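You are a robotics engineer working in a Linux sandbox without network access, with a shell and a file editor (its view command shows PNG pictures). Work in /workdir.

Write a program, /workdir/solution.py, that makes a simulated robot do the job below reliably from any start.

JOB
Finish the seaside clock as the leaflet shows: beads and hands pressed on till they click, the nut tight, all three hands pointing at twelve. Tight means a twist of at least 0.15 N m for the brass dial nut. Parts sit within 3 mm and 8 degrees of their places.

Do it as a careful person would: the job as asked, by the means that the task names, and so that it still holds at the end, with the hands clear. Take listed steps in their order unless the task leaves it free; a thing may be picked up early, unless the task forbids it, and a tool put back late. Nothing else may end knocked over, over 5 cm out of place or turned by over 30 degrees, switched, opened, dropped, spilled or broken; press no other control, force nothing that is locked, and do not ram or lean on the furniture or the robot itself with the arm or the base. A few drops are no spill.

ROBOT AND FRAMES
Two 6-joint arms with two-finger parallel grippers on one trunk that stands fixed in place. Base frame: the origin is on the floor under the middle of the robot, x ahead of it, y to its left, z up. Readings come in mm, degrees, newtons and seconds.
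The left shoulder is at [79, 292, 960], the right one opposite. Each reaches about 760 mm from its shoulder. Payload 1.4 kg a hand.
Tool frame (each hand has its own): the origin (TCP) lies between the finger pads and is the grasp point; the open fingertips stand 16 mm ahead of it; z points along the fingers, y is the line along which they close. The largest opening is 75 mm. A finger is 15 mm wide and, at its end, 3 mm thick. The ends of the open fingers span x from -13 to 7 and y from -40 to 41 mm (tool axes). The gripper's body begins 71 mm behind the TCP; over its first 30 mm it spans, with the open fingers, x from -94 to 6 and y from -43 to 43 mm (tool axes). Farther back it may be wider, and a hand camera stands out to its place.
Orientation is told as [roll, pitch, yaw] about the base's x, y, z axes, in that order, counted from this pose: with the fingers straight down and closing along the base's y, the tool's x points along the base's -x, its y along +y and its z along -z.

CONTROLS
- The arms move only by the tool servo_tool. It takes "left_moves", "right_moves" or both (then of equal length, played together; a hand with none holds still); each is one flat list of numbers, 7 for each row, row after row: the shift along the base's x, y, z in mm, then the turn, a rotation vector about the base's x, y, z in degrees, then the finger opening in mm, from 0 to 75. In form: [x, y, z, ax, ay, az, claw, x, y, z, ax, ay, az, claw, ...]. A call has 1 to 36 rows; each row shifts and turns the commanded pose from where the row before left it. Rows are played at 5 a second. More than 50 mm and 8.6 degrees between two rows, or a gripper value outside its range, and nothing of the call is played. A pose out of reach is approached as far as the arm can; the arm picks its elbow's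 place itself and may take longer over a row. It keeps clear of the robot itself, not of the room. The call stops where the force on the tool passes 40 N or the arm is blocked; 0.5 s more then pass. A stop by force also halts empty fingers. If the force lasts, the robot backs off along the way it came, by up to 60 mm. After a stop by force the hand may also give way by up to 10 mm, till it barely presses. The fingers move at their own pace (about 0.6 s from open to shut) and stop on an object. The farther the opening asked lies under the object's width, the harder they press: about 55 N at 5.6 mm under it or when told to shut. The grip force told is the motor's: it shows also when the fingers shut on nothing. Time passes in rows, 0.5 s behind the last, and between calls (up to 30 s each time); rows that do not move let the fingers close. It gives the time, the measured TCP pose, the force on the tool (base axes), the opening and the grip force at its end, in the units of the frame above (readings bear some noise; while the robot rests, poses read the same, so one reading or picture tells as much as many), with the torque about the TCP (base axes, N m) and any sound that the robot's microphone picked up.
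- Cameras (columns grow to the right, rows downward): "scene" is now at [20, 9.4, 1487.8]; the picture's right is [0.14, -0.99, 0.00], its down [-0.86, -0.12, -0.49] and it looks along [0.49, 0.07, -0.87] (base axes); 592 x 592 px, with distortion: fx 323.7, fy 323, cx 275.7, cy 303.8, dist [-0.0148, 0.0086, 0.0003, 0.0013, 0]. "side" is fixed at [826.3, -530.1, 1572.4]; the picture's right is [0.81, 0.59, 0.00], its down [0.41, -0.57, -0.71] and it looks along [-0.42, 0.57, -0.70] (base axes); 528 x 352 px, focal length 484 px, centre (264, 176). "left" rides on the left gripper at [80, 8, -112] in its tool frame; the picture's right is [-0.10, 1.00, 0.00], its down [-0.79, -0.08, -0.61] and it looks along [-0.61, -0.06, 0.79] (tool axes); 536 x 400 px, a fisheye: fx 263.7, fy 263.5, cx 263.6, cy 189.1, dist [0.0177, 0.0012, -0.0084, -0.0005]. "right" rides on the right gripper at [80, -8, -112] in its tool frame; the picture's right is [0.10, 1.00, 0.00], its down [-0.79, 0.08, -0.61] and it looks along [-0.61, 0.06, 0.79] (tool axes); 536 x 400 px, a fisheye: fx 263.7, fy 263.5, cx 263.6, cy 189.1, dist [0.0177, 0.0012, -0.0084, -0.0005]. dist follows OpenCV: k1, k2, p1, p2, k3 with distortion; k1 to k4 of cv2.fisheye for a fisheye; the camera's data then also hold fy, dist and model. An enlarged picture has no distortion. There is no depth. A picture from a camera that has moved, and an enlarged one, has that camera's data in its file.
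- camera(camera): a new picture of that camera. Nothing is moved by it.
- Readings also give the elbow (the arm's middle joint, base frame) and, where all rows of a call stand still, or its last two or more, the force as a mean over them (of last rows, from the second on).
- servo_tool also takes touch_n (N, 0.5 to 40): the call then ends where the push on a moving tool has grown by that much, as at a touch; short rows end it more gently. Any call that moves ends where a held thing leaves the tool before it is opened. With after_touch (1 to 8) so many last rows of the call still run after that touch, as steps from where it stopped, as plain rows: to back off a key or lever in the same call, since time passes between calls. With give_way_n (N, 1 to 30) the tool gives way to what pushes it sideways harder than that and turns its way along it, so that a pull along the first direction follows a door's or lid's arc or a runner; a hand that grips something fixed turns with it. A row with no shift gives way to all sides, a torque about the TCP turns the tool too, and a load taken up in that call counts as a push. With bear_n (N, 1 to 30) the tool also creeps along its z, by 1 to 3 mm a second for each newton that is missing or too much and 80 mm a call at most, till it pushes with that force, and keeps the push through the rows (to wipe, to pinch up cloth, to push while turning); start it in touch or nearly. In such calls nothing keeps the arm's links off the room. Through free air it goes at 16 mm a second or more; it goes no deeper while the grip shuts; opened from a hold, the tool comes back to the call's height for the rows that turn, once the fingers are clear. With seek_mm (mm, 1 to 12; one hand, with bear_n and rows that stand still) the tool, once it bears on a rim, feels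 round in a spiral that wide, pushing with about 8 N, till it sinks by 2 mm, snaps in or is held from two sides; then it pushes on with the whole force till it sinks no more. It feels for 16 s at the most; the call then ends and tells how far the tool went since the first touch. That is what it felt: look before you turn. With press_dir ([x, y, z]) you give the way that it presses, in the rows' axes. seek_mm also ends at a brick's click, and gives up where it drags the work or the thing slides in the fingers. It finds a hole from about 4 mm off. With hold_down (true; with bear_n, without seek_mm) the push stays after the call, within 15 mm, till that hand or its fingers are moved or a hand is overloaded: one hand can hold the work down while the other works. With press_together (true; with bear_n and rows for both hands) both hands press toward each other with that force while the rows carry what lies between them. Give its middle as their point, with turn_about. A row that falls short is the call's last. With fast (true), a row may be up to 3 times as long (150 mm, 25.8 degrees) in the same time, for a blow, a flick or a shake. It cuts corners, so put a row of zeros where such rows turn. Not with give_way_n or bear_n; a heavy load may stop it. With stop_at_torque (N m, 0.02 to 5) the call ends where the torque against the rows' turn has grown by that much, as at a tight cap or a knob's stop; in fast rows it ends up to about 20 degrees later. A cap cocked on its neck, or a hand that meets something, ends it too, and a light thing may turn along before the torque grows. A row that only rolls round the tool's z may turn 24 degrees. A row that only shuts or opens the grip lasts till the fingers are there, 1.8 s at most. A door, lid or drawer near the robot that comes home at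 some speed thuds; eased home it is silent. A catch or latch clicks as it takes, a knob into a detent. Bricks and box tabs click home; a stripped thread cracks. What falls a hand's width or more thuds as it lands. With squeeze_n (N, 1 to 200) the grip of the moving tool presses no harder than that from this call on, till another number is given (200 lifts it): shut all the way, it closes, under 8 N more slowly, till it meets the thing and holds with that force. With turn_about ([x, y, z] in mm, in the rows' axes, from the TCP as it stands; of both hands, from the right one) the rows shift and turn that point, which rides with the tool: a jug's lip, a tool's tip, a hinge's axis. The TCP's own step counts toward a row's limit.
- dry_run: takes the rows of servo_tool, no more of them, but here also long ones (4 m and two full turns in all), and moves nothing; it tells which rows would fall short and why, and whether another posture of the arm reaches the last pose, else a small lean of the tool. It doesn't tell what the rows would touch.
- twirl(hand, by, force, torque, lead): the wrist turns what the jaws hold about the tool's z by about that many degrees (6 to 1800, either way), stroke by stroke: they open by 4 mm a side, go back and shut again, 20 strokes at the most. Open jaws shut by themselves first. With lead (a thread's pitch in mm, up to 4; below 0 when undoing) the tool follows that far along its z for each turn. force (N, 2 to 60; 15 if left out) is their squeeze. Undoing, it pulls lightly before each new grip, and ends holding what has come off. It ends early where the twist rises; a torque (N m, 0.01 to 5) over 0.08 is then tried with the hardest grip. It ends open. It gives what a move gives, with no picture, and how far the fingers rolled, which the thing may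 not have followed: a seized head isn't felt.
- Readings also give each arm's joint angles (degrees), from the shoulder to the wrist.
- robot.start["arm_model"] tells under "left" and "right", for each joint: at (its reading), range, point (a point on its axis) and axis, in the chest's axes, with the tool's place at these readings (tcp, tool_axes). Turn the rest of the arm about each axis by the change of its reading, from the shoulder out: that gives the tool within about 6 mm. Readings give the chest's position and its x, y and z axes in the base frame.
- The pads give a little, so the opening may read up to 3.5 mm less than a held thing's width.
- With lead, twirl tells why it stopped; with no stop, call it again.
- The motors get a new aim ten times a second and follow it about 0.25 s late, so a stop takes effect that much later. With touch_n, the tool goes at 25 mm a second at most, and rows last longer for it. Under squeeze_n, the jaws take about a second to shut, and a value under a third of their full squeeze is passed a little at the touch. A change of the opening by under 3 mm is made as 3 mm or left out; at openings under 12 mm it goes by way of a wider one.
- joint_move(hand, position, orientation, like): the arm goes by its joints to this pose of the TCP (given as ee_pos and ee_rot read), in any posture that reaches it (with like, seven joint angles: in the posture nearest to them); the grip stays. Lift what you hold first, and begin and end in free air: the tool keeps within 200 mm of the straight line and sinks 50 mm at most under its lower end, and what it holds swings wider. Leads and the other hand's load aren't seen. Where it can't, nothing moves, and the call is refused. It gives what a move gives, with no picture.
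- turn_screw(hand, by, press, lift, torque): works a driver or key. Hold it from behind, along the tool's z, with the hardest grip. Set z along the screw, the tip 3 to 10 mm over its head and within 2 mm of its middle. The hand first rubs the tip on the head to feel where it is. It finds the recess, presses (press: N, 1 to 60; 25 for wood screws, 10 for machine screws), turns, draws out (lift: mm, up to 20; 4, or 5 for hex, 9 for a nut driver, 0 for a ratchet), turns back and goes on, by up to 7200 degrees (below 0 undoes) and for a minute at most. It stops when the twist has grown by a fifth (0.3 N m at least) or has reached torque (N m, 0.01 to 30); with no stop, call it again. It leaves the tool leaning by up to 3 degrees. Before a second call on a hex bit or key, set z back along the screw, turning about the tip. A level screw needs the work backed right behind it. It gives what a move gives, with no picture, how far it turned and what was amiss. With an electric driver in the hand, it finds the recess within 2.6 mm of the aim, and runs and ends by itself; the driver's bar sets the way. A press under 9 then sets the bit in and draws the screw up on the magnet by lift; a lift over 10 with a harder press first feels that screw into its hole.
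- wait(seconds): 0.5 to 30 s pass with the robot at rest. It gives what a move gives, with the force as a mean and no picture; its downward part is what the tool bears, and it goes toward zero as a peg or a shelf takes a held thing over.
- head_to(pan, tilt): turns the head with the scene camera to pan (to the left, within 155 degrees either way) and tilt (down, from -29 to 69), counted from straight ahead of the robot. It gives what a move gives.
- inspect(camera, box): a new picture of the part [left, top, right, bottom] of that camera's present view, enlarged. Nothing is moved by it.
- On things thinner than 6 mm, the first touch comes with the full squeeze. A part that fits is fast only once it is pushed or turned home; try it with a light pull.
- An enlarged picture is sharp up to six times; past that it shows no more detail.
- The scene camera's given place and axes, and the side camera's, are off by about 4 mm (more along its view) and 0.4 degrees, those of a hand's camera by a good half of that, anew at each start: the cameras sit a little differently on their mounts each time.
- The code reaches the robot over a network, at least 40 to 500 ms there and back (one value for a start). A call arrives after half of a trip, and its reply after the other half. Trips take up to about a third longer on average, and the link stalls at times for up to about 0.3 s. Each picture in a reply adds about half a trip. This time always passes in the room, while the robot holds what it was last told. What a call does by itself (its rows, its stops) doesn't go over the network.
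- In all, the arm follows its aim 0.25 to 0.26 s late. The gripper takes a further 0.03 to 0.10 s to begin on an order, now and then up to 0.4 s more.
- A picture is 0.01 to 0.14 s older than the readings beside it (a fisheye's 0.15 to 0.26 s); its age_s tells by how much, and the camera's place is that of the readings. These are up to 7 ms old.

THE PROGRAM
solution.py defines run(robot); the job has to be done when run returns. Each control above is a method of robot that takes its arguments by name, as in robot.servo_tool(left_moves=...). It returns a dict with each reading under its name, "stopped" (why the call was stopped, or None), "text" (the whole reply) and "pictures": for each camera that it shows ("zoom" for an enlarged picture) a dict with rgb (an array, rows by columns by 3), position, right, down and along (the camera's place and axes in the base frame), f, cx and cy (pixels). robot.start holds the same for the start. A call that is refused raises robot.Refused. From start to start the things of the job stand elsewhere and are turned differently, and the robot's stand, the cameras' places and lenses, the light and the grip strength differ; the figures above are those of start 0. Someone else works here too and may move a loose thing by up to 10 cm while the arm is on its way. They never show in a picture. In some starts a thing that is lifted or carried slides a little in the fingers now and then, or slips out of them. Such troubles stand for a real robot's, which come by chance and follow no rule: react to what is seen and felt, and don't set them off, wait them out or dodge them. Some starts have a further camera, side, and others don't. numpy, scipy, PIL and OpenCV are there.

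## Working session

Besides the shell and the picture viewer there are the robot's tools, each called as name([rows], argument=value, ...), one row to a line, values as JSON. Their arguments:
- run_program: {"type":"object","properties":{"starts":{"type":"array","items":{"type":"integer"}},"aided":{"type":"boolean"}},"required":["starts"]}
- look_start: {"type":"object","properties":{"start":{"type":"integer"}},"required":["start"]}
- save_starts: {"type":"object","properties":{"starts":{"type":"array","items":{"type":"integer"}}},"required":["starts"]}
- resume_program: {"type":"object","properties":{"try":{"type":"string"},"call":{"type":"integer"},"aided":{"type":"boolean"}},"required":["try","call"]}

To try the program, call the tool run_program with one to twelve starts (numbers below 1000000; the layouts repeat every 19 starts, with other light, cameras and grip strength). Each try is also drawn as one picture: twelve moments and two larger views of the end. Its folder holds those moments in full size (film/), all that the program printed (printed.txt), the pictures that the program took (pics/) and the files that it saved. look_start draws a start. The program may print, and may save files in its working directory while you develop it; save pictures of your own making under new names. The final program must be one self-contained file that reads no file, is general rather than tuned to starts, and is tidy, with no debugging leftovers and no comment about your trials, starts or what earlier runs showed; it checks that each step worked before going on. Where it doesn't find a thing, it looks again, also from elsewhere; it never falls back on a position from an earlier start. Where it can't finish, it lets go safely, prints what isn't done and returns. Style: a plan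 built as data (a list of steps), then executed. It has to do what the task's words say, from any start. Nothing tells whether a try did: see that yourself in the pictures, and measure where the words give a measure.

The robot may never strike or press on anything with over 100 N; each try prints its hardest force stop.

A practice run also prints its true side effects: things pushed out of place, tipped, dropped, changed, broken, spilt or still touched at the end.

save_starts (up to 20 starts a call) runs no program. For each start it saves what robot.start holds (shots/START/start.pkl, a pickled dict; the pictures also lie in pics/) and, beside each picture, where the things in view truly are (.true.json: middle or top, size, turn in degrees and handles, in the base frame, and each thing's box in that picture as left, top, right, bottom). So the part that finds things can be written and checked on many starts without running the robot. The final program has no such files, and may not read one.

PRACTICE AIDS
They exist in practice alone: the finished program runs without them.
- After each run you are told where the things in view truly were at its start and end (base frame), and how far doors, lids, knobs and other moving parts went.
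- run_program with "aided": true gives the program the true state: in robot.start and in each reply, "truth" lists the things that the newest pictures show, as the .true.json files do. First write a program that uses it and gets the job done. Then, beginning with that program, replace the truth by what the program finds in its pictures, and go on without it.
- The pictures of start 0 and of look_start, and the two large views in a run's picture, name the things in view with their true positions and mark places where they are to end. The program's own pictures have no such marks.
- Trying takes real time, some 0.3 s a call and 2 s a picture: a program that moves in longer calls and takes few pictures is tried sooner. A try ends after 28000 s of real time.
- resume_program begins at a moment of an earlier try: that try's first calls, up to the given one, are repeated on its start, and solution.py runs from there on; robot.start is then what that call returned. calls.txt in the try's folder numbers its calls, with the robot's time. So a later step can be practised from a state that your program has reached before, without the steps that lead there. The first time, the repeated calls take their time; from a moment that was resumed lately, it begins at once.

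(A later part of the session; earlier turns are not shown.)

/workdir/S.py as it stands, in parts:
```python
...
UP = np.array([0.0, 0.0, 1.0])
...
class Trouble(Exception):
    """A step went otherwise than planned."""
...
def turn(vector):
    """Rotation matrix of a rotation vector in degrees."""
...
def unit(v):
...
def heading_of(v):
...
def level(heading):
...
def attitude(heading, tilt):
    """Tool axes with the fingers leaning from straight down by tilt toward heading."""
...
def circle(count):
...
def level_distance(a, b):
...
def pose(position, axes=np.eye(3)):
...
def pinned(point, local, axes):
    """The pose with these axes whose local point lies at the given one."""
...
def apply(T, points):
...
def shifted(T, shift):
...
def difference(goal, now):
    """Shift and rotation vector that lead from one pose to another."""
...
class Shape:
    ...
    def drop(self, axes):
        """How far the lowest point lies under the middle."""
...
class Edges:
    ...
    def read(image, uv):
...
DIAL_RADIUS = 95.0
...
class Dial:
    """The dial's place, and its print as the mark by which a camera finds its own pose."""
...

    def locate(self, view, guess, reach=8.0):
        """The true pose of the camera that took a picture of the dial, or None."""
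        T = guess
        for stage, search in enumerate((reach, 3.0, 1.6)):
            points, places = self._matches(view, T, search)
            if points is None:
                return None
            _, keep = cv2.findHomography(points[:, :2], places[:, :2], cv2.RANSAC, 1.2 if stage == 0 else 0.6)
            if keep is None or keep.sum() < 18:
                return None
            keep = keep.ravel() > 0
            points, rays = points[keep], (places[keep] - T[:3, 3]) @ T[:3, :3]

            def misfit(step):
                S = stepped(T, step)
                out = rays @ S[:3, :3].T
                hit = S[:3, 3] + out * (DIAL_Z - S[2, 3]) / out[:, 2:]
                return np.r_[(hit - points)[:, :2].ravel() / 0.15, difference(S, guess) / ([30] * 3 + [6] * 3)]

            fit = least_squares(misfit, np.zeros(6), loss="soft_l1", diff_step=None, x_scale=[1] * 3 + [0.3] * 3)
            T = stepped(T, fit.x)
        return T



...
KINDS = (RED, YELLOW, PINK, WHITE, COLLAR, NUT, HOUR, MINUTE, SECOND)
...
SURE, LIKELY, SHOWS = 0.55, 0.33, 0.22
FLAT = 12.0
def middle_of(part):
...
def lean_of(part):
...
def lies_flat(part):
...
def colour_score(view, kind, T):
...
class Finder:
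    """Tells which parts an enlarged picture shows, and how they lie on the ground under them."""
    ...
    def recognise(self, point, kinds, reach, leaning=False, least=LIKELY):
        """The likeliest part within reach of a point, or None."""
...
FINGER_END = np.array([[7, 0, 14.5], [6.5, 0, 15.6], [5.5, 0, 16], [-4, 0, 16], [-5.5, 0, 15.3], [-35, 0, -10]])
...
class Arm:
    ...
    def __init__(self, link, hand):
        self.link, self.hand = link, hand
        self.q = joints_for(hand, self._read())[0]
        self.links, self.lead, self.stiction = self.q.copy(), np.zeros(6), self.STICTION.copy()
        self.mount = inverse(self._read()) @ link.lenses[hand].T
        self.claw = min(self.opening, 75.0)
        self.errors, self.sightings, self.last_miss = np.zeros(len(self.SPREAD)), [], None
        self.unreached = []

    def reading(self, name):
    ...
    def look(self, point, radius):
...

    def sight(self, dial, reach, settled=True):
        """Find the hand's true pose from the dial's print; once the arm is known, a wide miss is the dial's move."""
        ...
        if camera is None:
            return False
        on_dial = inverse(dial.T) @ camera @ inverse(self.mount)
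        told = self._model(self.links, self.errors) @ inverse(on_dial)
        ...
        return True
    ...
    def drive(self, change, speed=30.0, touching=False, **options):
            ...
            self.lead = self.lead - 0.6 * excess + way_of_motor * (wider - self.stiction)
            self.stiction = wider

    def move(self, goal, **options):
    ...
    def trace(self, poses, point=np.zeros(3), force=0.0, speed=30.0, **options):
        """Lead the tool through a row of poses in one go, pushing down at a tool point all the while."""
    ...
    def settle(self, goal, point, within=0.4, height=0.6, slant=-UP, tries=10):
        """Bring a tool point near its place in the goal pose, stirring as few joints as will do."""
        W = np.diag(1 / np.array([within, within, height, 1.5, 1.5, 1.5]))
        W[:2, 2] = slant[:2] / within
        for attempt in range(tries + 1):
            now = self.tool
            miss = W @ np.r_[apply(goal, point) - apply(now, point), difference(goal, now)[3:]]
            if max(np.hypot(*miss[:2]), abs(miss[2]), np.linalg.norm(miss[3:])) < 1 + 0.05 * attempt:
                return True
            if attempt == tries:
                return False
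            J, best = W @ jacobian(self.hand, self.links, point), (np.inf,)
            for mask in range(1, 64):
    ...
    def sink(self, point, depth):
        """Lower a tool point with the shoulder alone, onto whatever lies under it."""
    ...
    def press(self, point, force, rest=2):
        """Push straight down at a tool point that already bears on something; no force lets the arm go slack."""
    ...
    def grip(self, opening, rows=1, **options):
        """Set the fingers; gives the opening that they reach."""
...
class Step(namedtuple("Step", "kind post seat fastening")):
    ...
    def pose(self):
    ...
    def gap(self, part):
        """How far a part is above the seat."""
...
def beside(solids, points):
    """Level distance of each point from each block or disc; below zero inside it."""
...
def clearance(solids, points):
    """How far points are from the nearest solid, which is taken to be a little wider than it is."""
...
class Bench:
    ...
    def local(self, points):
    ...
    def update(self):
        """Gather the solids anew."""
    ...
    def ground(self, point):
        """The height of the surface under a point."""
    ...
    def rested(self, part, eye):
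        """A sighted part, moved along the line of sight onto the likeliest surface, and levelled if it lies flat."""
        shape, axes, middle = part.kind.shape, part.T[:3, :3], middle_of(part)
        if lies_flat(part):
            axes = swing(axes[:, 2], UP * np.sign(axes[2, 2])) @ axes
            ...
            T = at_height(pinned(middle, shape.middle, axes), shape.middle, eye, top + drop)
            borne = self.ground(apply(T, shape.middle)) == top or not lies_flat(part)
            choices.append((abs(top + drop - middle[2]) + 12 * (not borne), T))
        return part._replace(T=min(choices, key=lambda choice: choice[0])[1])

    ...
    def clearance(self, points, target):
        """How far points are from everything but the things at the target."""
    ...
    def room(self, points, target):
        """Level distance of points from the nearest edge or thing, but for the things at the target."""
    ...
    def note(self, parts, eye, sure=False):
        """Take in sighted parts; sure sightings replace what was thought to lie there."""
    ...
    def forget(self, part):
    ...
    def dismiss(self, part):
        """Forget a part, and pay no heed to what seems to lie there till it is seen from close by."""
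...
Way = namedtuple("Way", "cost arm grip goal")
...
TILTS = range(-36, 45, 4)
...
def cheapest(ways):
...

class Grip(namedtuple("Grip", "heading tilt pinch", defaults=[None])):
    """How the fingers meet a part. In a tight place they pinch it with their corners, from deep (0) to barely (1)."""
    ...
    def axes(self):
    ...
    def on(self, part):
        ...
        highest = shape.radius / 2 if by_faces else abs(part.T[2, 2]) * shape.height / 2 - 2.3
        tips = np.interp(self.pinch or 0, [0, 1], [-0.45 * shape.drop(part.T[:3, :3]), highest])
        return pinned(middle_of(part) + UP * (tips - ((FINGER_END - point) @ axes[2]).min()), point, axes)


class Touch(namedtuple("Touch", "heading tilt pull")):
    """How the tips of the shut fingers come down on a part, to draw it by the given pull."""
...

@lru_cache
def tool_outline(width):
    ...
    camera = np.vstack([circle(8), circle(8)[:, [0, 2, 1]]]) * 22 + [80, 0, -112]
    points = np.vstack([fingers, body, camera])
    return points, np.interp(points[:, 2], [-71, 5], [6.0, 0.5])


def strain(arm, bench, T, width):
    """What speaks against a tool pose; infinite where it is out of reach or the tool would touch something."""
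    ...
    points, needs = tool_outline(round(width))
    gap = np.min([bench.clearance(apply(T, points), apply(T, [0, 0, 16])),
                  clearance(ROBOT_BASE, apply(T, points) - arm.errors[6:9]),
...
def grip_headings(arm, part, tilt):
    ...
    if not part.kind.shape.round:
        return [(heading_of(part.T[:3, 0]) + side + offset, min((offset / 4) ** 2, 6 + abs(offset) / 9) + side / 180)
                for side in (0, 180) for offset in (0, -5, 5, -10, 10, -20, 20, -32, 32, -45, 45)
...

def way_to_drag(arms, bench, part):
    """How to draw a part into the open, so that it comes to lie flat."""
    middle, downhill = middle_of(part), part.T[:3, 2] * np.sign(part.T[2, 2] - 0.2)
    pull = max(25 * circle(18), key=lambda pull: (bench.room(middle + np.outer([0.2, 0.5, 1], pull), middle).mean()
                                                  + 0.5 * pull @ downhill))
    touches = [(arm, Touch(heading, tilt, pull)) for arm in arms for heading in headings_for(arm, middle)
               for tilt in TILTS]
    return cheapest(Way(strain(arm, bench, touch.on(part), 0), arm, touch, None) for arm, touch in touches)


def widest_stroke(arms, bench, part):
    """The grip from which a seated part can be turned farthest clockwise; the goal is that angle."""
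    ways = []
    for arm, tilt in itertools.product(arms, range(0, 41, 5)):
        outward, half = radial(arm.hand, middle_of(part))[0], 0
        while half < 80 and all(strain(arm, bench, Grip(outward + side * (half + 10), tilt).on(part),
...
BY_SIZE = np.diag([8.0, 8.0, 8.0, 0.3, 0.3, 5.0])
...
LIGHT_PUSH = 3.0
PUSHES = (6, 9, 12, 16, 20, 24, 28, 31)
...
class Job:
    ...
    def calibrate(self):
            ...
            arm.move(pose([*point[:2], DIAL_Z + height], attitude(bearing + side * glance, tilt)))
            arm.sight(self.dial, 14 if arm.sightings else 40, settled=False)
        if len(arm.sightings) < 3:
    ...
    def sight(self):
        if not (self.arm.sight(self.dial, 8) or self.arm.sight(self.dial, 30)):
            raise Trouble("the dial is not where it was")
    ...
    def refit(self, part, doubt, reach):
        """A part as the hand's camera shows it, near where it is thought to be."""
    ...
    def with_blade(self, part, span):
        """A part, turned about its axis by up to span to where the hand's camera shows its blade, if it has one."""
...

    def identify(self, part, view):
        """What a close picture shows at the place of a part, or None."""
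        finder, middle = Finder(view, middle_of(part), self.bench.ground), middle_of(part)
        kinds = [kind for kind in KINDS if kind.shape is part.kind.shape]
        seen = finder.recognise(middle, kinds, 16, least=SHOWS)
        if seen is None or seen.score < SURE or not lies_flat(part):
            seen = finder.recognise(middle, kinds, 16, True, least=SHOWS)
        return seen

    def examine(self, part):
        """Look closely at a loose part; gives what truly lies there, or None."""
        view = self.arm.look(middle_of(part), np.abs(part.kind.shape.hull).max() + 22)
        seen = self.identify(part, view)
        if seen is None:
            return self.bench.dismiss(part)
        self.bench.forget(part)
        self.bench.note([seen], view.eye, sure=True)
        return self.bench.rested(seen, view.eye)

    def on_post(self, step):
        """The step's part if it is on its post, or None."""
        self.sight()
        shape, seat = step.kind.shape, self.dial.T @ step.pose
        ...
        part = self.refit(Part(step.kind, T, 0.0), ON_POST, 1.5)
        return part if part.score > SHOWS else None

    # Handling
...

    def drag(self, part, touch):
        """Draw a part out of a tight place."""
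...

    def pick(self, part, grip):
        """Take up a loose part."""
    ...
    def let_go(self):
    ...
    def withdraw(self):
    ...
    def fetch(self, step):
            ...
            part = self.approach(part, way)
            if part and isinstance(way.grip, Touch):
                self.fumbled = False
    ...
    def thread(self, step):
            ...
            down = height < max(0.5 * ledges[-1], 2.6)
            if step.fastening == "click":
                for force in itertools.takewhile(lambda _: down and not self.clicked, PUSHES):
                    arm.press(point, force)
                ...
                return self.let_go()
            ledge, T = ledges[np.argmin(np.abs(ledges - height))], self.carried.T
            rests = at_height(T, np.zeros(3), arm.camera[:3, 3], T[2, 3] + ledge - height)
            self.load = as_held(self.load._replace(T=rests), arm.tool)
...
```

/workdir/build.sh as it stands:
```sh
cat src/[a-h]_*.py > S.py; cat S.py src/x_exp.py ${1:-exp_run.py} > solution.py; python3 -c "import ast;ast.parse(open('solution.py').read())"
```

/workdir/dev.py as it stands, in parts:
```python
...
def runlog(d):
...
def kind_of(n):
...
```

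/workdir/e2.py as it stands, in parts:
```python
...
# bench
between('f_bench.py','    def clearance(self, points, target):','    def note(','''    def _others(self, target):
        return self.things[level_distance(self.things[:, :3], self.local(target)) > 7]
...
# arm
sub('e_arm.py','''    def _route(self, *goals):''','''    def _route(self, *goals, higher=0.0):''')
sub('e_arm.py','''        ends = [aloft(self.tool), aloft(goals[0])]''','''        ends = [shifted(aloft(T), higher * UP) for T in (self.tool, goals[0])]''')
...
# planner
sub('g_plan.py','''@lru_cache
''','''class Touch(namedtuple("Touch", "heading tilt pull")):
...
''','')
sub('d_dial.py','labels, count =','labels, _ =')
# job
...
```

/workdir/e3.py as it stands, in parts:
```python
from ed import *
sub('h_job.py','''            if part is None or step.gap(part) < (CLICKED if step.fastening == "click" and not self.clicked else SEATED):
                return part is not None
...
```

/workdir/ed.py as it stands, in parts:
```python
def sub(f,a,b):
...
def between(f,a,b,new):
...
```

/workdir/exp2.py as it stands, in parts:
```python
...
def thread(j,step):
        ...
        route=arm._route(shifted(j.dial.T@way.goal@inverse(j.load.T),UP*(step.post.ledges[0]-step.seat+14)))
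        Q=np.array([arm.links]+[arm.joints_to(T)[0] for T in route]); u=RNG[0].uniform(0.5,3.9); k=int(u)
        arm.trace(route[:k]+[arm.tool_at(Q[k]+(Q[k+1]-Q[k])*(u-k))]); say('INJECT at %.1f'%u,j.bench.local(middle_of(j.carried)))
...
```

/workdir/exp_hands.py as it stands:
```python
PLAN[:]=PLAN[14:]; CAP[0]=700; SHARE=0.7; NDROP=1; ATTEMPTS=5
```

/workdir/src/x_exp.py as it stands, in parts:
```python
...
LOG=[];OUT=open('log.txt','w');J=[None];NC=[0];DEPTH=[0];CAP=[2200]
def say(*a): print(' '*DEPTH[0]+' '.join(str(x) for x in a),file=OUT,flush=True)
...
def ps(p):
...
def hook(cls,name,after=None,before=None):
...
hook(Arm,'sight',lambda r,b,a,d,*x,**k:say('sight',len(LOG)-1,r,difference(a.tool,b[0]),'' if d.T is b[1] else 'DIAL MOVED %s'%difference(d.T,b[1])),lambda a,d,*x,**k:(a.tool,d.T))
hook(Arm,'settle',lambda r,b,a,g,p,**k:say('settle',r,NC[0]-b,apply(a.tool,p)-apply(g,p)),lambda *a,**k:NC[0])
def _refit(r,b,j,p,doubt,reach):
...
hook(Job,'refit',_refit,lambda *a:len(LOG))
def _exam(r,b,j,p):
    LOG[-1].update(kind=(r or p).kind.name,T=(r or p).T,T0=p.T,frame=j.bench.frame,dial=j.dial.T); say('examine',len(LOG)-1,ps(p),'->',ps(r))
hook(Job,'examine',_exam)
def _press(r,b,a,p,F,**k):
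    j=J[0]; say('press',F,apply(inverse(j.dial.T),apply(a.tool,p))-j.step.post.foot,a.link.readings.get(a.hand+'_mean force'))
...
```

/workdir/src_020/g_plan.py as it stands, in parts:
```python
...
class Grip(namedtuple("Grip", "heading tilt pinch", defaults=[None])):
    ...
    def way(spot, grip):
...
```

```bash
cd /workdir && awk '/second hand on the arbor AGAIN call 464/,/END/' runs/022_start91/log.txt | cut -c1-260 | grep -vE "refit|correct|settle" | head -40; grep -B1 on_post runs/022_start8[368]/log.txt runs/021*/log.txt | grep -v '^--' | sed 's/runs.0//; s/_start/ /; s/.log.txt.//' | paste - - | awk '{$1=$1; print}' | sed 's/tool.*on_post//' | cut -c1-130 | tail -52
```

```text
===== the second hand on the arbor AGAIN call 464 t 570.6
 sight 178 True [-0.4 -0.9 -1.  -0.1 -0.1 -0.2] 
on_post None
find second hand s0.67 lean180 hd-24 [395.1   1.9 780.3]
way left cost 32.7 hd -24 tilt 44 pinch None RELAY to left 1.6s
examine 181 second hand s0.67 lean180 hd-24 [395.1   1.9 780.3] -> second hand s0.43 lean180 hd-24 [393.    1.8 780.3]
PUT_DOWN call 484
 rest 50.7 hd 126 tilt -60 lean 76 [378.3 420.  740. ]
 STOPPED stopped in row 33 (left hand): the arm was blocked (forearm on something outside); the commanded pose is now the measured one
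TROUBLE carry_out the left arm was stopped: stopped in row 33 (left hand): the arm was blocked (forearm on something outside); the commanded pose is now the measured on | call 486 pic 184 | carry_out fetch put_down travel trace _send
RECOVER call 486
 STOPPED stopped in row 4 (left hand): the arm was blocked; the commanded pose is now the measured one
TROUBLE recover the left arm was stopped: stopped in row 4 (left hand): the arm was blocked; the commanded pose is now the measured one | call 489 pic 184 | recover use travel trace _send
RECOVER call 489
 note c0.95 y0.85 r0.81 y0.78 p0.77 y0.77 w0.75 w0.71 w0.71 p0.70 p0.69 p0.67 n0.66 w0.63 m0.60
 PUT_DOWN call 504
  rest 51.1 hd 103 tilt -60 lean 76 [403.3 418.3 740. ]
TROUBLE recover the left arm finds no way | call 507 pic 194 | recover put_down travel
RECOVER call 507
 note c0.95 y0.85 r0.81 y0.78 p0.77 y0.77 w0.75 w0.71 w0.71 p0.70 p0.69 p0.67 n0.66 w0.63 m0.60
 PUT_DOWN call 522
  rest 52.4 hd -79 tilt -60 lean 76 [355.1 446.7 740. ]
  load True [-68.  472.4  13.1] 108.6
===== the second hand on the arbor AGAIN call 528 t 645.7
 sight 206 True [ 0.2  0.1 -0.6  0.1 -0.  -0. ] 
on_post None
 note c0.95 y0.85 r0.81 y0.78 p0.77 y0.77 w0.76 w0.71 p0.71 w0.71 p0.69 p0.67 n0.66 w0.63 m0.60
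 note c0.95 y0.85 r0.81 y0.78 p0.77 y0.77 w0.76 w0.71 p0.71 w0.71 p0.69 p0.67 n0.66 w0.63 m0.60
 note c0.95 y0.85 r0.81 y0.78 p0.77 y0.77 w0.76 w0.71 p0.71 w0.71 p0.69 s0.69 p0.67 n0.66 w0.63 m0.60
find second hand s0.69 lean0 hd113 [393.3 417.8 740. ]
way left cost 2.9 hd 113 tilt 8 pinch None direct 1.3s
examine 223 second hand s0.69 lean0 hd113 [393.3 417.8 740. ] -> second hand s0.59 lean0 hd114 [386.9 422.5 740. ]
THREAD call 561
 sight 227 True [-0.4 -1.1 -0.3 -0.  -0.1 -0.2] 
 load True [-2.7 -0.8 14.8] 0.2
 blade 229 held off12 -1.2 in tool -0.4 change [-0.2 -2.  -1.5]
 sight 230 True [-0.   0.1 -0.3 -0.1 -0.   0. ] 
 press 3.0 [-0.3  0.6 27.5] [-0.63, 0.46, 4.95]
 sight 231 True [ 0.3 -0.4  1.  -0.1 -0.   0. ] 
 load True [0.2 0.3 1. ] 0.3
21 58 refit 270 0.65 [-0. 0. -1.5 -0.2 0.1 -0. ]  [-0. -0. -0.5 -0.2 -0.1 -0. ]
21 60 refit 39 0.50 [-0.1 -0. -0.2 0.6 2.4 -0. ]  [-0.1 -0.1 1.2 0.2 2.4 -0. ]
21 60 refit 43 0.56 [-0.1 -0. 0.4 0.2 0.5 -0. ]  [-0.1 -0. -0.6 0.1 0.6 -0. ]
21 60 refit 47 0.66 [-0. -0. -1.3 -0. 0.4 -0. ]  [-0. -0. -0.7 -0.1 0.4 -0. ]
21 60 refit 59 0.53 [-0.1 -0. -0.6 0.6 2.6 -0. ]  [-0.1 -0. 1.2 0.2 2.7 -0. ]
21 60 refit 63 0.52 [-0.1 -0. -0.1 0.7 2.4 0. ]  [-0.1 -0. 1.3 0.3 2.5 0. ]
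21 60 refit 67 0.60 [-0.1 -0.1 0.4 -0. 0.4 -0. ]  [-0.1 -0.1 -0.6 -0.1 0.4 -0. ]
21 60 refit 71 0.63 [-0.1 -0. -0.8 -0.1 0.5 -0. ]  [-0.1 -0. -0.6 -0.2 0.4 -0. ]
21 60 refit 83 0.53 [-0. 0.1 0.9 1.2 2.2 0.1]  [-0.1 0.1 1.5 0.8 2.4 0.1]
21 60 refit 87 0.49 [-0.1 0. 1.2 0.7 2.4 0. ]  [-0.1 -0. 1.4 0.3 2.5 0. ]
21 60 refit 91 0.53 [-0. -0. 0.8 0.2 0.2 0. ]  [ 0. -0. -0.2 0.1 0.2 0. ]
21 60 refit 95 0.55 [-0. -0. 0. -0.4 0.3 -0. ]  [-0. -0. -0.2 -0.5 0.3 -0. ]
21 62 refit 39 0.47 [-0.1 0. 0.3 0.8 3. -0.1]  [-0.1 0. 1.3 0.8 3. -0.1]
21 62 refit 43 0.54 [-0.1 -0.1 0.4 0.4 0.3 0. ]  [-0.1 -0.1 -0.6 0.4 0.3 0. ]
21 62 refit 47 0.60 [-0. -0.1 -0.1 0.4 -0.1 0. ]  [-0. -0.1 -0.7 0.4 -0.1 0. ]
21 62 refit 63 0.46 [-0.2 0.1 0.4 1.6 3.3 -0.2]  [-0.2 0.1 1.4 1.6 3.3 -0.2]
21 62 refit 67 0.47 [-0.2 0. 0.4 1.3 3.6 -0.2]  [-0.2 0. 1.4 1.3 3.6 -0.2]
21 62 refit 71 0.42 [-0. 0. 0.2 0.6 0. 0. ]  [-0. 0. -0.4 0.6 0. 0. ]
21 62 refit 75 0.43 [ 0. 0.1 0.2 0.7 -0.1 0. ]  [ 0. 0.1 -0.4 0.7 -0.1 0. ]
21 62 refit 78 0.44 [-0.1 -0. 0.2 0.4 0.6 0. ]  [-0.1 -0. -0.4 0.4 0.6 0. ]
21 62 refit 82 0.39 [-0. 0.1 -0.2 0.6 0.5 -0. ]  [-0. 0.1 -0.4 0.6 0.5 -0. ]
21 62 refit 86 0.49 [-0.1 -0.1 -0.4 0.1 0.2 -0. ]  [-0.1 -0.1 -0.6 0.1 0.2 -0. ]
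21 62 refit 101 0.47 [-0.1 -0.1 1. -1.1 2.1 -0. ]  [-0.1 -0.1 1.6 -1.1 2.1 -0. ]
21 62 refit 115 0.55 [ 0. 0. 0.9 -0.3 -0.3 0. ]  [ 0. 0. -0.1 -0.3 -0.3 0. ]
21 62 refit 118 0.55 [ 0. -0. 1. -0.2 -0.2 0. ]  [ 0. -0. -0. -0.2 -0.2 0. ]
21 62 refit 122 0.48 [0. 0. 0.9 0.1 0.2 0. ]  [ 0. 0. -0.1 0.1 0.2 0. ]
21 62 refit 126 0.52 [0. 0. 0.9 0.2 0.3 0. ]  [ 0. 0. -0.1 0.2 0.3 0. ]
21 62 refit 130 0.54 [ 0. -0.1 0.9 0. 0.2 0. ]  [ 0. -0.1 -0.1 0. 0.2 0. ]
21 62 refit 134 0.51 [-0. 0. 0.9 0.4 0.2 0. ]  [-0. 0. -0.1 0.4 0.2 0. ]
21 62 refit 138 0.51 [0. 0. 0.9 0.4 0.2 0. ]  [ 0. 0. -0.1 0.4 0.2 0. ]
21 62 refit 142 0.46 [0. 0. 0.8 0.3 0.1 0. ]  [ 0. 0. -0.2 0.3 0.1 0. ]
21 62 refit 146 0.58 [ 0. 0. 0.8 0.3 -0.1 -0. ]  [ 0. 0. -0.2 0.3 -0.1 -0. ]
21 69 refit 39 0.51 [-0.1 -0.1 -0.6 -0.4 2.5 -0. ]  [-0.1 -0.1 1.2 0.1 2.5 -0. ]
21 69 refit 43 0.50 [-0.1 -0.1 0.2 -0.1 2.5 -0. ]  [-0.1 -0. 1.2 0.3 2.5 -0. ]
21 69 refit 47 0.55 [-0. -0. -0.4 0.3 0.4 -0. ]  [-0. -0. -0.6 0.4 0.3 -0. ]
21 69 refit 51 0.56 [-0. -0. -0.8 0.3 -0.3 -0. ]  [-0. -0. -0.6 0.2 -0.3 -0. ]
21 69 refit 63 0.52 [-0.1 -0. -0.5 -0.2 2.8 -0. ]  [-0.1 -0. 1.3 0.3 2.8 -0. ]
21 69 refit 67 0.61 [-0. -0. -0.3 0.2 0.2 -0. ]  [-0. -0. -0.5 0.2 0.1 -0. ]
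21 69 refit 71 0.63 [-0.1 -0.1 -1.2 -0. 0.4 -0. ]  [-0.1 -0. -0.6 0. 0.4 -0. ]
21 69 refit 83 0.52 [-0.1 -0.1 0.9 -0.3 2.6 0. ]  [-0.1 -0. 1.5 0.2 2.6 0. ]
21 69 refit 87 0.53 [-0.1 -0. 1.3 -0.3 2.4 0. ]  [-0.1 -0. 1.5 0.1 2.4 0. ]
21 69 refit 91 0.56 [ 0. -0.1 0.8 -0. -0.1 0. ]  [-0. -0.1 -0.2 -0. -0.1 0. ]
21 69 refit 95 0.60 [-0. -0. 0.4 -0.3 -0.2 -0. ]  [-0. -0. -0.2 -0.4 -0.1 -0. ]
21 75 refit 39 0.56 [-0. -0. 0. 0.5 0.3 -0. ]  [-0. -0. -0.6 0.5 0.3 -0. ]
21 75 refit 43 0.62 [-0. 0. -1. 0.3 0.1 -0. ]  [-0. 0. -0.8 0.3 0.1 -0. ]
21 75 refit 60 0.10 [-0. 0. -0.8 0.1 0.2 -0. ]  None
21 75 refit 86 0.10 [-0. 0. -0.9 0. -0.1 -0. ]  None
21 75 refit 102 0.10 [-0. 0.1 -0.9 0.1 0.3 -0. ]  None
21 75 refit 115 0.09 [ 0. 0.1 -1. 0.1 -0. -0. ]  None
21 75 refit 128 0.09 [-0. 0. -0.9 0.1 0.3 -0. ]  None
21 75 refit 141 0.07 [-0. 0.1 -0.9 0.1 0.3 -0. ]  None
21 75 refit 154 0.09 [-0. 0.1 -0.9 0.1 0.2 -0. ]  None
```

```bash
cd /workdir && awk '/second hand on the arbor AGAIN call 270/,/END/' runs/022_start81/log.txt | cut -c1-170 | head -34; cat v.py
```

```text
===== the second hand on the arbor AGAIN call 270 t 306.3
 sight 109 True [ 0.1  0.5 -0.1 -0.  -0.   0.1] 
 refit 111 -0.03 [-0.   0.5 -1.1 -0.4  0.2 -0. ] tool [15.1 -2.3 35.5] w 74.5
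on_post None
find second hand s0.68 lean0 hd-4 [561.8 -30.3 773.4]
way left cost 13.5 hd -49 tilt 36 pinch 0 RELAY to right 0.8s
examine 112 second hand s0.68 lean0 hd-4 [561.8 -30.3 773.4] -> second hand s0.34 lean0 hd-5 [562.8 -32.6 773.4]
refit 113 0.48 [-0.8  0.9  0.6 -0.1  0.  -0. ] tool [ 9.8 -0.9 41.4] w 42.9
correct -0.5
settle True 3 [-0.5  0.8  0.7]
refit 114 0.32 [-0.2 -0.3  0.1 -0.1  0.  -0. ] tool [ 0.1 -0.5 23.3] w 24.9
correct -0.1
TROUBLE carry_out the fingers did not shut on the second hand | call 289 pic 114 | carry_out fetch pick shut_on
RECOVER call 289
 note c0.96 r0.77 y0.75 y0.75 y0.74 n0.73 w0.72 w0.71 p0.69 p0.67 w0.67 p0.64 p0.63 s0.63 w0.60/179 h0.46
===== the second hand on the arbor AGAIN call 305 t 353.2
 sight 125 True [-0.1 -0.2 -0.1 -0.  -0.  -0.1] 
 refit 127 0.00 [-0.1  0.7 -0.7 -0.8  0.3  0. ] tool [15.4 -1.3 36. ] w 74.5
on_post None
find second hand s0.63 lean0 hd-4 [563.9 -31.9 773.4]
way left cost 15.8 hd -49 tilt 44 pinch 0 RELAY to right 0.8s
dragway 4.1 Touch(heading=np.float64(73.01831685368053), tilt=28, pull=array([ 4.3, 24.6,  0. ]))
examine 128 second hand s0.63 lean0 hd-4 [563.9 -31.9 773.4] -> None
 note c0.96 r0.77 y0.75 y0.75 y0.74 n0.73 w0.72 w0.71 p0.69 p0.67 w0.67 p0.64 p0.63 w0.60/179 h0.46
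 note c0.96 r0.77 y0.75 y0.75 y0.74 n0.73 w0.72 w0.71 p0.69 p0.67 w0.67 p0.64 p0.63 w0.60/179 h0.46
 note c0.96 r0.77 y0.75 y0.75 y0.74 n0.73 w0.72 w0.71 p0.69 p0.67 w0.67 p0.64 p0.63 w0.60/179 h0.46
 note c0.96 r0.77 y0.75 y0.75 y0.74 n0.73 w0.72 w0.71 p0.69 p0.67 w0.67 p0.64 p0.63 w0.60/179 h0.46
 PEER_AT call 330
  note r0.68 y0.54 c0.96 y0.75 y0.75 n0.73 w0.72 w0.71 p0.69 p0.67 w0.67 p0.64 p0.63 w0.60/179 h0.46
 PEER_AT call 334
  note r0.65 w0.49 y0.47 p0.44 y0.54 c0.96 y0.75 n0.73 w0.71 p0.69 p0.67 w0.67 p0.64 w0.60/179 h0.46
 PEER_AT call 338
  note y0.64 p0.57 w0.49 p0.45 w0.35/180 r0.65 p0.44 y0.54 c0.96 y0.75 n0.73 w0.67 p0.64 w0.60/179 h0.46
 PEER_AT call 342
from dev import *
import sys
ims=[]; size=330; cols=4
for a in sys.argv[1:]:
    if a.startswith('s='): size=int(a[2:]); cols=1400//size
    elif '_' in a: L=runlog(a)
    else:
        raw=a.endswith('r'); e=L[int(a.rstrip('r'))]; v=e['v']
        im=overlay(v,kind_of(e['kind']).shape,e['T']) if 'kind' in e and not raw else v.rgb.copy()
        if not raw:
            for o in v.blinds: cv2.polylines(im,[cv2.convexHull(np.rint(o).astype(np.int32))],True,(255,0,255),1)
        cv2.putText(im,a,(5,25),0,.8,(255,255,0),2); ims.append(im)
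grid(ims,'pics/g.png',min(cols,len(ims)),size)
```

```bash
cd /workdir && python3 v.py s=340 022_start81 112 114 128 127 022_start86 116 132 022_start91 181 184r; grep -A1 -B1 "on_post \[" runs/022_start86/log.txt | tail -8 | cut -c1-150
```

```text
--
 refit 145 0.34 [-0.1 -0.2 -5.4  0.1 -0.6 -0.1] tool [ 7.1 -0.1 37.4] w 75.0
on_post [-0.1 -0.2 -6.4  0.1 -0.6 -0.1]
 sight 146 True [ 0.1  0.4 -0.6  0.   0.   0. ] 
--
 refit 161 0.29 [-0.1  0.  -5.4  0.3 -0.8 -0.1] tool [ 6.6  1.7 39. ] w 75.0
on_post [-0.1  0.  -6.4  0.3 -0.8 -0.1]
 sight 162 True [-0.   0.3 -0.3  0.  -0.1  0. ] 
```

View /workdir/pics/g.png

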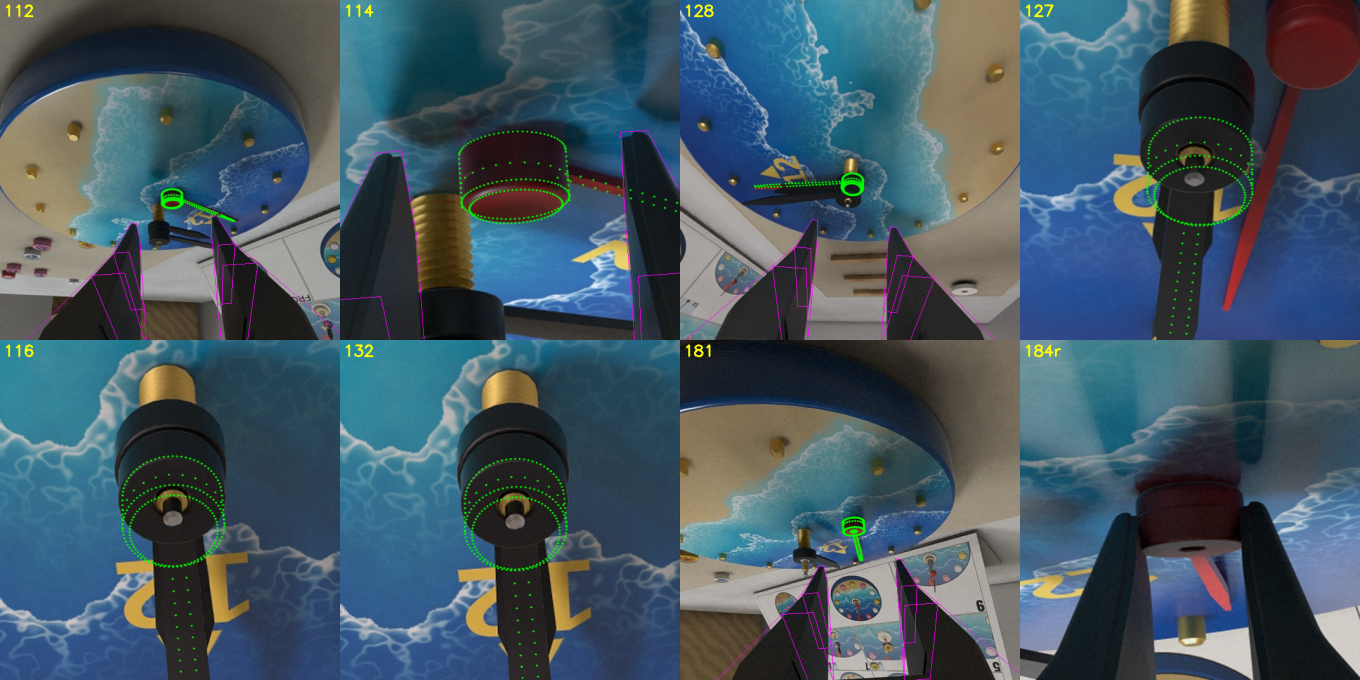

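```bash
cd /workdir && cp -r src src_022 && cat > /tmp/p1.py <<'EOF'
from ed import *
# --- sighting
between('e_arm.py','    def sight(self, dial, reach, settled=True):','        on_dial = ','''    def sight(self, dial, settled=True):
        """Find the hand's true pose from the dial's print; once the arm is known, a wide miss is the dial's move."""
        camera = dial.locate(self.look(dial.centre, DIAL_RADIUS + 15))
        if camera is None:
            return False
''')
sub('d_dial.py','''    def locate(self, view, guess, reach=8.0):
        """The true pose of the camera that took a picture of the dial, or None."""
        T = guess
''','''    def locate(self, view):
        """The true pose of the camera that took a picture of the dial, or None."""
        wide = [(40.0, pitch, side) for side in (0, 5, -5) for pitch in (0, 4, -4, 8, -8)]
        for reach, pitch, side in [(8.0, 0, 0), (20.0, 0, 0), *wide]:
            T = self._fit_camera(view, view.T @ pose([0, 0, 0], turn([pitch, side, 0])), reach)
            if T is not None:
                return T
        return None

    def _fit_camera(self, view, guess, reach):
        T = guess
''')
sub('h_job.py','arm.sight(self.dial, 14 if arm.sightings else 40, settled=False)','arm.sight(self.dial, settled=False)')
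sub('h_job.py','if not (self.arm.sight(self.dial, 8) or self.arm.sight(self.dial, 30)):','if not self.arm.sight(self.dial):')
# --- anti wind-up
sub('e_arm.py','''        for attempt in range(tries + 1):
            now = self.tool
''','''        sag = self.sag
        for attempt in range(tries + 1):
            now = self.tool
''')
sub('e_arm.py','''            if attempt == tries:
                return False
''','''            if np.any(np.abs(self.sag - sag) > 1 + self.STICTION):
                self.lead, self.sag = self.lead + self.sag - sag, sag
                self.press(point, 0)
                return False
            if attempt == tries:
                return False
''')
sub('e_arm.py','''            self.stiction = wider
''','''            self.stiction, self.sag = wider, self.sag + 0.6 * excess
''')
sub('e_arm.py','''        self.unreached = []
''','''        self.sag, self.unreached = np.zeros(6), []
''')
sub('e_arm.py','''"""Bring a tool point near its place in the goal pose, stirring as few joints as will do."""''',
 '''"""Bring a tool point near its place in the goal pose, stirring as few joints as will do.

        Tells whether it got there. An arm that something holds up goes slack rather than push ever harder.
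        """''')
# --- wrist in the outline
sub('g_plan.py','''    points = np.vstack([fingers, body, camera])
''','''    wrist = np.vstack([circle(6) * 40 + [-44, 0, z] for z in (-170, -250)])
    points = np.vstack([fingers, body, camera, wrist])
''')
sub('g_plan.py','''def strain(arm, bench, T, width):''','''def strain(arm, bench, T, width, target=None):''')
sub('g_plan.py','''bench.clearance(apply(T, points), apply(T, [0, 0, 16])),''','''bench.clearance(apply(T, points), apply(T, [0, 0, 16]) if target is None else target),''')
# --- grips across a blade
sub('g_plan.py','''        tips = np.interp(self.pinch or 0, [0, 1], [-0.45 * shape.drop(part.T[:3, :3]), highest])
''','''        over_blade = not part.kind.shape.round and abs(axes[:, 1] @ part.T[:3, 0]) > 0.8
        tips = np.interp(max(self.pinch or 0, 0.7 * over_blade), [0, 1], [-0.45 * shape.drop(part.T[:3, :3]), highest])
''')
between('g_plan.py','''        return [(heading_of(part.T[:3, 0]) + side + offset, min(''','''    if lies_flat(part):''','''        offsets = [offset for offset in (0, -5, 5, -10, 10, -20, 20, -32, 32, -45, 45)
                   if abs(offset) <= max(20 + tilt, 20) and abs(part.T[2, 1]) < 0.25]
        return [(heading_of(part.T[:3, 0]) + side + offset, min((offset / 4) ** 2, 6 + abs(offset) / 9) + side / 180)
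                for side in (0, 180) for offset in offsets + [70, 90, 110] * (lean_of(part) < FLAT)]
''')
# --- rake
between('g_plan.py','class Touch(','@lru_cache','''class Rake(namedtuple("Rake", "heading tilt pull floor")):
    """How the tips of the shut fingers come down on the floor behind a part, to draw it along by the given pull."""

    @property
    def point(self):
        return FINGER_END[np.argmin(FINGER_END[:-1] @ attitude(0, self.tilt)[2])] * [min(abs(self.tilt) / 8, 1), 1, 1]

    def on(self, part):
        spot = np.r_[behind(part, self.pull)[:2], self.floor + 3]
        return pinned(spot, self.point, attitude(self.heading, self.tilt))


''')
sub('g_plan.py','''class Grip(namedtuple(''','''def behind(part, pull):
    return middle_of(part) - (part.kind.shape.radius + 5) * unit(pull)


class Grip(namedtuple(''')
between('g_plan.py','def way_to_drag(','def widest_stroke','''def way_to_drag(arms, bench, part):
    """How to draw a part into the open, so that it comes to lie flat."""
    def promise(pull):
        return bench.room(middle + np.outer([0.15, 0.4, 0.8], pull), middle).mean() + 0.4 * pull @ downhill

    middle, downhill, ways = middle_of(part), part.T[:3, 2] * np.sign(part.T[2, 2] - 0.2), []
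    for rank, pull in enumerate(sorted(32 * circle(18), key=promise, reverse=True)[:5]):
        for arm, side, tilt in itertools.product(arms, (60, 90, 120, 180, 240, 270, 300), TILTS):
            rake = Rake(heading_of(pull) + side, tilt, pull, bench.ground(behind(part, pull)))
            cost = rank + 2 * level(side)[0] ** 2 + strain(arm, bench, rake.on(part), 0, middle)
            ways.append(Way(cost, arm, rake, None))
    return cheapest(ways)


''')
between('h_job.py','    def drag(self, part, touch):','    def pick(','''    def drag(self, part, rake):
        """Draw a part out of a tight place, with the fingertips following the ground."""
        arm, start = self.arm, behind(part, rake.pull)
        arm.grip(0)
        arm.move(shifted(rake.on(part), 4 * UP), speed=6)
        arm.settle(rake.on(part), rake.point, within=1.0, height=1.5)
        arm.sink(rake.point, 5)
        arm.press(rake.point, LIGHT_PUSH)
        spare = part.kind.shape.height - 4.5
        arm.trace([shifted(arm.tool, step + UP * min(self.bench.ground(start + step) + spare - rake.floor, 0))
                   for step in np.outer(np.linspace(0.06, 1, 16), rake.pull)], rake.point, LIGHT_PUSH, speed=2.5)
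        arm.press(rake.point, 0)
        self.withdraw()
        arm.grip(70, rows=3)
        self.bench.forget(part)
        self.examine(part._replace(T=shifted(part.T, 0.65 * rake.pull)))

''')
sub('h_job.py','isinstance(way.grip, Touch)','isinstance(way.grip, Rake)')
# --- close identification
between('h_job.py','    def identify(self, part, view):','    def on_post(','''    def identify(self, part, view):
        """What a close picture shows at the place of a part, or None."""
        shape, middle = part.kind.shape, middle_of(part)
        finder = Finder(view, middle, self.bench.ground, 3 if shape.round else 6)
        kinds = [kind for kind in KINDS if kind.shape is shape]
        seen = finder.recognise(middle, kinds, 16, least=SHOWS)
        if seen is None or seen.score < SURE or not lies_flat(part):
            seen = finder.recognise(middle, kinds, 16, True, least=SHOWS)
        return seen

    def examine(self, part):
        """Look closely at a loose part; gives what truly lies there, or None."""
        view = self.arm.look(middle_of(part), part.kind.shape.radius + 24)
        seen = self.identify(part, view)
        if seen is None:
            return self.bench.dismiss(part)
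        seen = self.with_blade(seen._replace(T=self.refit(seen, BY_SIZE, 2).T), 10)
        self.bench.forget(part)
        self.bench.note([seen], view.eye, sure=True)
        return self.bench.rested(seen, view.eye)

''')
between('f_bench.py','''            borne = self.ground(''','''        return part._replace(T=min(choices''','''            outside = beside(self.surfaces, self.local(apply(T, shape.middle)))
            astray = max(outside[self.surfaces[:, 5] == top].min(), -outside[self.surfaces[:, 5] > top].min(initial=0))
            choices.append((abs(top + drop - middle[2]) + max(astray - 2, 0) * lies_flat(part), T))
''')
sub('h_job.py','''        return part if part.score > SHOWS else None
''','''        return part if part.score > SHOWS and step.gap(part) > low - 3 and colour_score(view, step.kind, T) > 0.2 else None
''')
between('h_job.py','''            if step.fastening == "click":
                for force''','''            ledge, T = ledges[''','''            for force in PUSHES if down and step.fastening == "click" else ():
                if not self.clicked:
                    arm.press(point, force)
            arm.press(point, 0)
            if self.clicked or down and step.fastening != "click":
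                return self.let_go()
            if down:
                raise Trouble(f"the {step.kind.name} does not click")
''')
sub('h_job.py','T[2, 3] + ledge - height)','T[2, 3] + np.clip(ledge - height, -2.5, 2.5))')
EOF
python3 /tmp/p1.py 2>&1 || PYTHONPATH=. python3 /tmp/p1.py; sh build.sh; python3 lint.py
cat > t15.py <<'EOF'
from dev import *
from S import *
import re,sys,collections
R=collections.defaultdict(list)
for d in [os.path.basename(x) for a in sys.argv[1:] for x in sorted(glob.glob('runs/'+a+'*'))]:
    L=runlog(d); ls=open(f'runs/{d}/log.txt').read().split('\n')
    for a,b in zip(ls,ls[1:]):
        m=re.match(r' *refit (\d+) (\S+)',a)
        if m and 'on_post' in b and int(m[1])<len(L):
            e=L[int(m[1])]; k=kind_of(e['kind']); gap=float(b.split('[')[1].split()[2]) if '[' in b else None
            R[k.name,'none' if gap is None else 'low' if gap<-3 and k.name!='nut' else 'ok'].append((colour_score(L[int(m[1])-1]['v'],k,e['T0']),colour_score(L[int(m[1])-1]['v'],k,e['T']),float(m[2])))
print(L[20]['v'].rgb.shape)
for k,v in sorted(R.items()): v=np.array(v); print(k,len(v),v.min(0).round(2),v.max(0).round(2))
EOF
python3 t15.py 019 020 021 022
```

```text
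once run
long 1681 123
(592, 592, 3)
('collar', 'ok') 3 [0.93 0.91 0.64] [0.96 0.93 0.7 ]
('hour hand', 'none') 12 [ 0.03  0.01 -0.05] [0.14 0.15 0.15]
('hour hand', 'ok') 77 [0.47 0.46 0.4 ] [0.89 0.89 0.69]
('minute hand', 'none') 22 [0.5  0.5  0.07] [0.78 0.8  0.17]
('minute hand', 'ok') 30 [0.66 0.63 0.39] [0.93 0.9  0.64]
('nut', 'none') 2 [0.25 0.24 0.06] [0.29 0.29 0.06]
('nut', 'ok') 51 [0.89 0.89 0.31] [1.   0.99 0.5 ]
('pink bead', 'none') 1 [ 0.11  0.12 -0.03] [ 0.11  0.12 -0.03]
('pink bead', 'ok') 44 [0.75 0.66 0.43] [0.98 0.96 0.83]
('red bead', 'none') 4 [0.39 0.34 0.52] [0.51 0.49 0.54]
('red bead', 'ok') 16 [0.51 0.47 0.54] [0.73 0.73 0.85]
('second hand', 'low') 10 [0.   0.   0.26] [0.   0.   0.34]
('second hand', 'none') 37 [ 0.   0.  -0.1] [0.34 0.28 0.21]
('second hand', 'ok') 19 [0.6  0.54 0.46] [0.96 0.92 0.6 ]
('white bead', 'ok') 36 [0.88 0.87 0.48] [0.97 0.97 0.82]
('yellow bead', 'none') 1 [0.56 0.53 0.51] [0.56 0.53 0.51]
('yellow bead', 'ok') 35 [0.61 0.6  0.52] [0.97 0.96 0.81]
```

```bash
cd /workdir && cat > /tmp/p2.py <<'EOF'
from ed import *
sub('h_job.py','''        return part if part.score > SHOWS and step.gap(part) > low - 3 and colour_score(view, step.kind, T) > 0.2 else None
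''','''        shows = min(part.score, colour_score(view, step.kind, T)) > SHOWS
        return part if shows and step.gap(part) > low - 3 else None
''')
between('x_exp.py','def _exam(','def _press(','''def _exam(r,b,j,p):
    LOG[b].update(kind=(r or p).kind.name,T=(r or p).T,T0=p.T,frame=j.bench.frame,dial=j.dial.T); say('examine',b,ps(p),'->',ps(r))
hook(Job,'examine',_exam,lambda *a:len(LOG))
''')
sub('x_exp.py',"say('settle',r,NC[0]-b,apply(a.tool,p)-apply(g,p)),lambda *a,**k:NC[0])","say('settle',r,NC[0]-b[0],apply(a.tool,p)-apply(g,p),'HELD UP' if a.sag is b[1] and not r else 'sag %.1f'%np.max(np.abs(a.sag-b[1])-a.STICTION)),lambda a,*x,**k:(NC[0],a.sag))")
EOF
PYTHONPATH=. python3 /tmp/p2.py; sh build.sh; python3 lint.py; cat > t11.py <<'EOF'
from dev import *
from S import *
import time
L=runlog('022_start83')
T=[e for e in L[:22] if e['tag']=='tile']; e=min(T,key=lambda e:level_distance(e['P'],e['dial'][:3,3])); d=Dial(e['v'],e['dial'][:3,3])
for i in range(6,12):
    v=L[i]['v']; t0=time.process_time(); r=d.locate(v); print(i,None if r is None else difference(r,v.T).round(1),'%.1f'%(time.process_time()-t0))
t0=time.process_time(); print(d.locate(L[0]['v']),time.process_time()-t0)
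EOF
python3 t11.py; cat t4.py; (timeout 550 python3 t4.py 2 3 5 6 > o1.txt &  timeout 550 python3 t4.py 10 13 17 18 > o2.txt; wait); cat o1.txt o2.txt | cut -c1-420
```

```text
once run
6 [15.3 10.5  1.4  5.4  4.2  1. ] 0.8
7 [14.   9.8  0.3  5.2  4.1  0.6] 0.7
8 [17.6  9.1  2.5  5.3  4.1  1. ] 0.7
9 [10.   4.8  1.1  2.3  5.8  1. ] 0.6
10 [ 7.9 -0.2 -3.7  0.1  6.   1.1] 0.5
11 None 2.8
None 0.6032855799999997
from dev import *
from S import *
import time,sys
class R: pass
for i in map(int,sys.argv[1:]):
    r=R(); r.start=start(i); link=Link(r); arms=[Arm(link,h) for h in HANDS]
    c,a=board(i); d=Dial.__new__(Dial); d.T=pose([*c,DIAL_Z],turn([0,0,a])); b=Bench(d)
    P=[]
    for t in things(i):
        for k in KINDS[:6]:
            if k.name.split()[0] in t['name'].split() and ('bead' in k.name)==('bead' in t['name']):
                ax=turn([0,0,90 if t['tilt']==88 else a])@turn([0,-t['tilt'],0]); p=np.array(t['centre'],float)
                g=b.ground(p) if t['tilt'] in(0,180) else 740
                P.append(Part(k,pinned(np.r_[p[:2],g+k.shape.drop(ax)],k.shape.middle,ax),.8))
    for k,y in zip(KINDS[6:],(296,231,166)): P.append(Part(k,b.frame@pose([-10,y,759]),.8))
    EYE=np.array([20,9,1488.]); b.loose=P; b.update(); out=[]; t0=time.time()
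    for s in PLAN:
        c=[p for p in b.loose if p.kind is s.kind]
        if not c: out.append('MISSING'); continue
        p=min(c,key=lambda p:level_distance(middle_of(p),apply(d.T,s.post.foot))+3*lean_of(p))
        txt=s.kind.name[0]+':'; rc=4
        for n in range(5):
            try: w,tk=way_to_fetch(arms,b,p,s,rc)
            except Trouble as e: txt+=str(e); break
            if tk is None: txt+='DRAG%.0f'%way_to_drag(arms,b,p).cost; b.forget(p); break
            if not p.kind.shape.round: txt+='o%d'%wrap(w.grip.heading-heading_of(p.T[:,0]))
            txt+='%s%d(%.0f)'%(w.arm.hand[0].upper(),w.grip.tilt,w.cost)+('' if w.grip.pinch is None else 'P%s'%w.grip.pinch); b.forget(p)
            if w.goal is not None: break
            h=as_held(p,w.grip.on(p)); rest=way_to_rest(w.arm,b,h,tk); ax=rest.grip.axes@h.T[:3,:3]; l=angle_between(ax[:,2],UP)
            tgt=UP if l<60 else -UP if l>120 else unit(ax[:,2]*[1,1,0]); ax=swing(ax[:,2],tgt)@ax
            txt+='>t%d/l%d>'%(round(tool_tilt(rest.grip.axes)),l)
            p=p._replace(T=pinned(rest.goal+UP*p.kind.shape.drop(ax),p.kind.shape.middle,ax)); b.loose.append(p); b.update(); rc*=2
        out+=[txt]*(len(txt)>9); b.fitted.append(p._replace(T=s.pose)); b.update()
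    print(i,'%.0fs'%(time.time()-t0),' '.join(out))
2 27s y:R-4(1)>t0/l3>L12(0) p:L-20(51)>t44/l116>L-16(18)>t44/l30>L16(1) h:o0L12(1) m:o0L12(1) s:o0L12(1)
3 38s y:R-16(4)P1>t-12/l3>R12(0) y:R-12(22)P1>t12/l88>R40(10)>t-36/l13>R24(1) p:R44(33)>t-36/l100>R40(8)>t-36/l14>R28(3) n:L-4(9)P0.5>t-36/l20>L12(0) h:o0L12(1) m:o0L12(1) s:o0L12(1)
5 14s w:R44(27)>t-36/l100>R44(8)>t-36/l10>R36(4) h:o0L36(5) m:o0L36(5) s:o0L36(5)
6 16s r:R4(2)>t4/l0>L32(3) h:o0L20(1) m:o0L20(2) s:o0L20(2)
10 25s r:R44(31)>t-36/l100>L44(6)>t-36/l10>L20(1) y:R-12(11)P0.5>t-36/l21>R16(1) h:o0L12(1) m:o0L12(1) s:o0L12(1)
13 20s r:R8(2)>t8/l0>L24(2) p:R16(0)>t16/l0>L20(1) w:R20(1)>t20/l0>L16(1) h:o0L12(1) m:o0L12(1) s:o0L12(1)
17 21s r:R12(0)>t12/l0>L24(2) y:R12(0)>t12/l0>L12(0) p:R24(1)>t24/l0>L20(1) w:R16(0)>t16/l0>L16(1) h:o0L12(1) m:o0L12(1) s:o0L12(1)
18 17s r:R16(0)>t16/l0>L32(3) y:R12(0)>t12/l0>L12(1) p:R20(1)>t20/l0>L24(2) w:R24(1)>t24/l0>L20(1) h:o0L16(1) m:o0L16(1) s:o0L16(1)
```

```bash
cd /workdir && echo 'PLAN[:]=PLAN[14:]; CAP[0]=400; SHARE=0.8; NDROP=1; ATTEMPTS=4' > exp_hands.py && sed -i 's/uniform(0.5,3.9)/uniform(0.8,3.2)/' exp_drop.py && cat exp_run.py exp_drop.py exp_hands.py > exp2.py && sh build.sh exp2.py
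```

```text
(no output)
```

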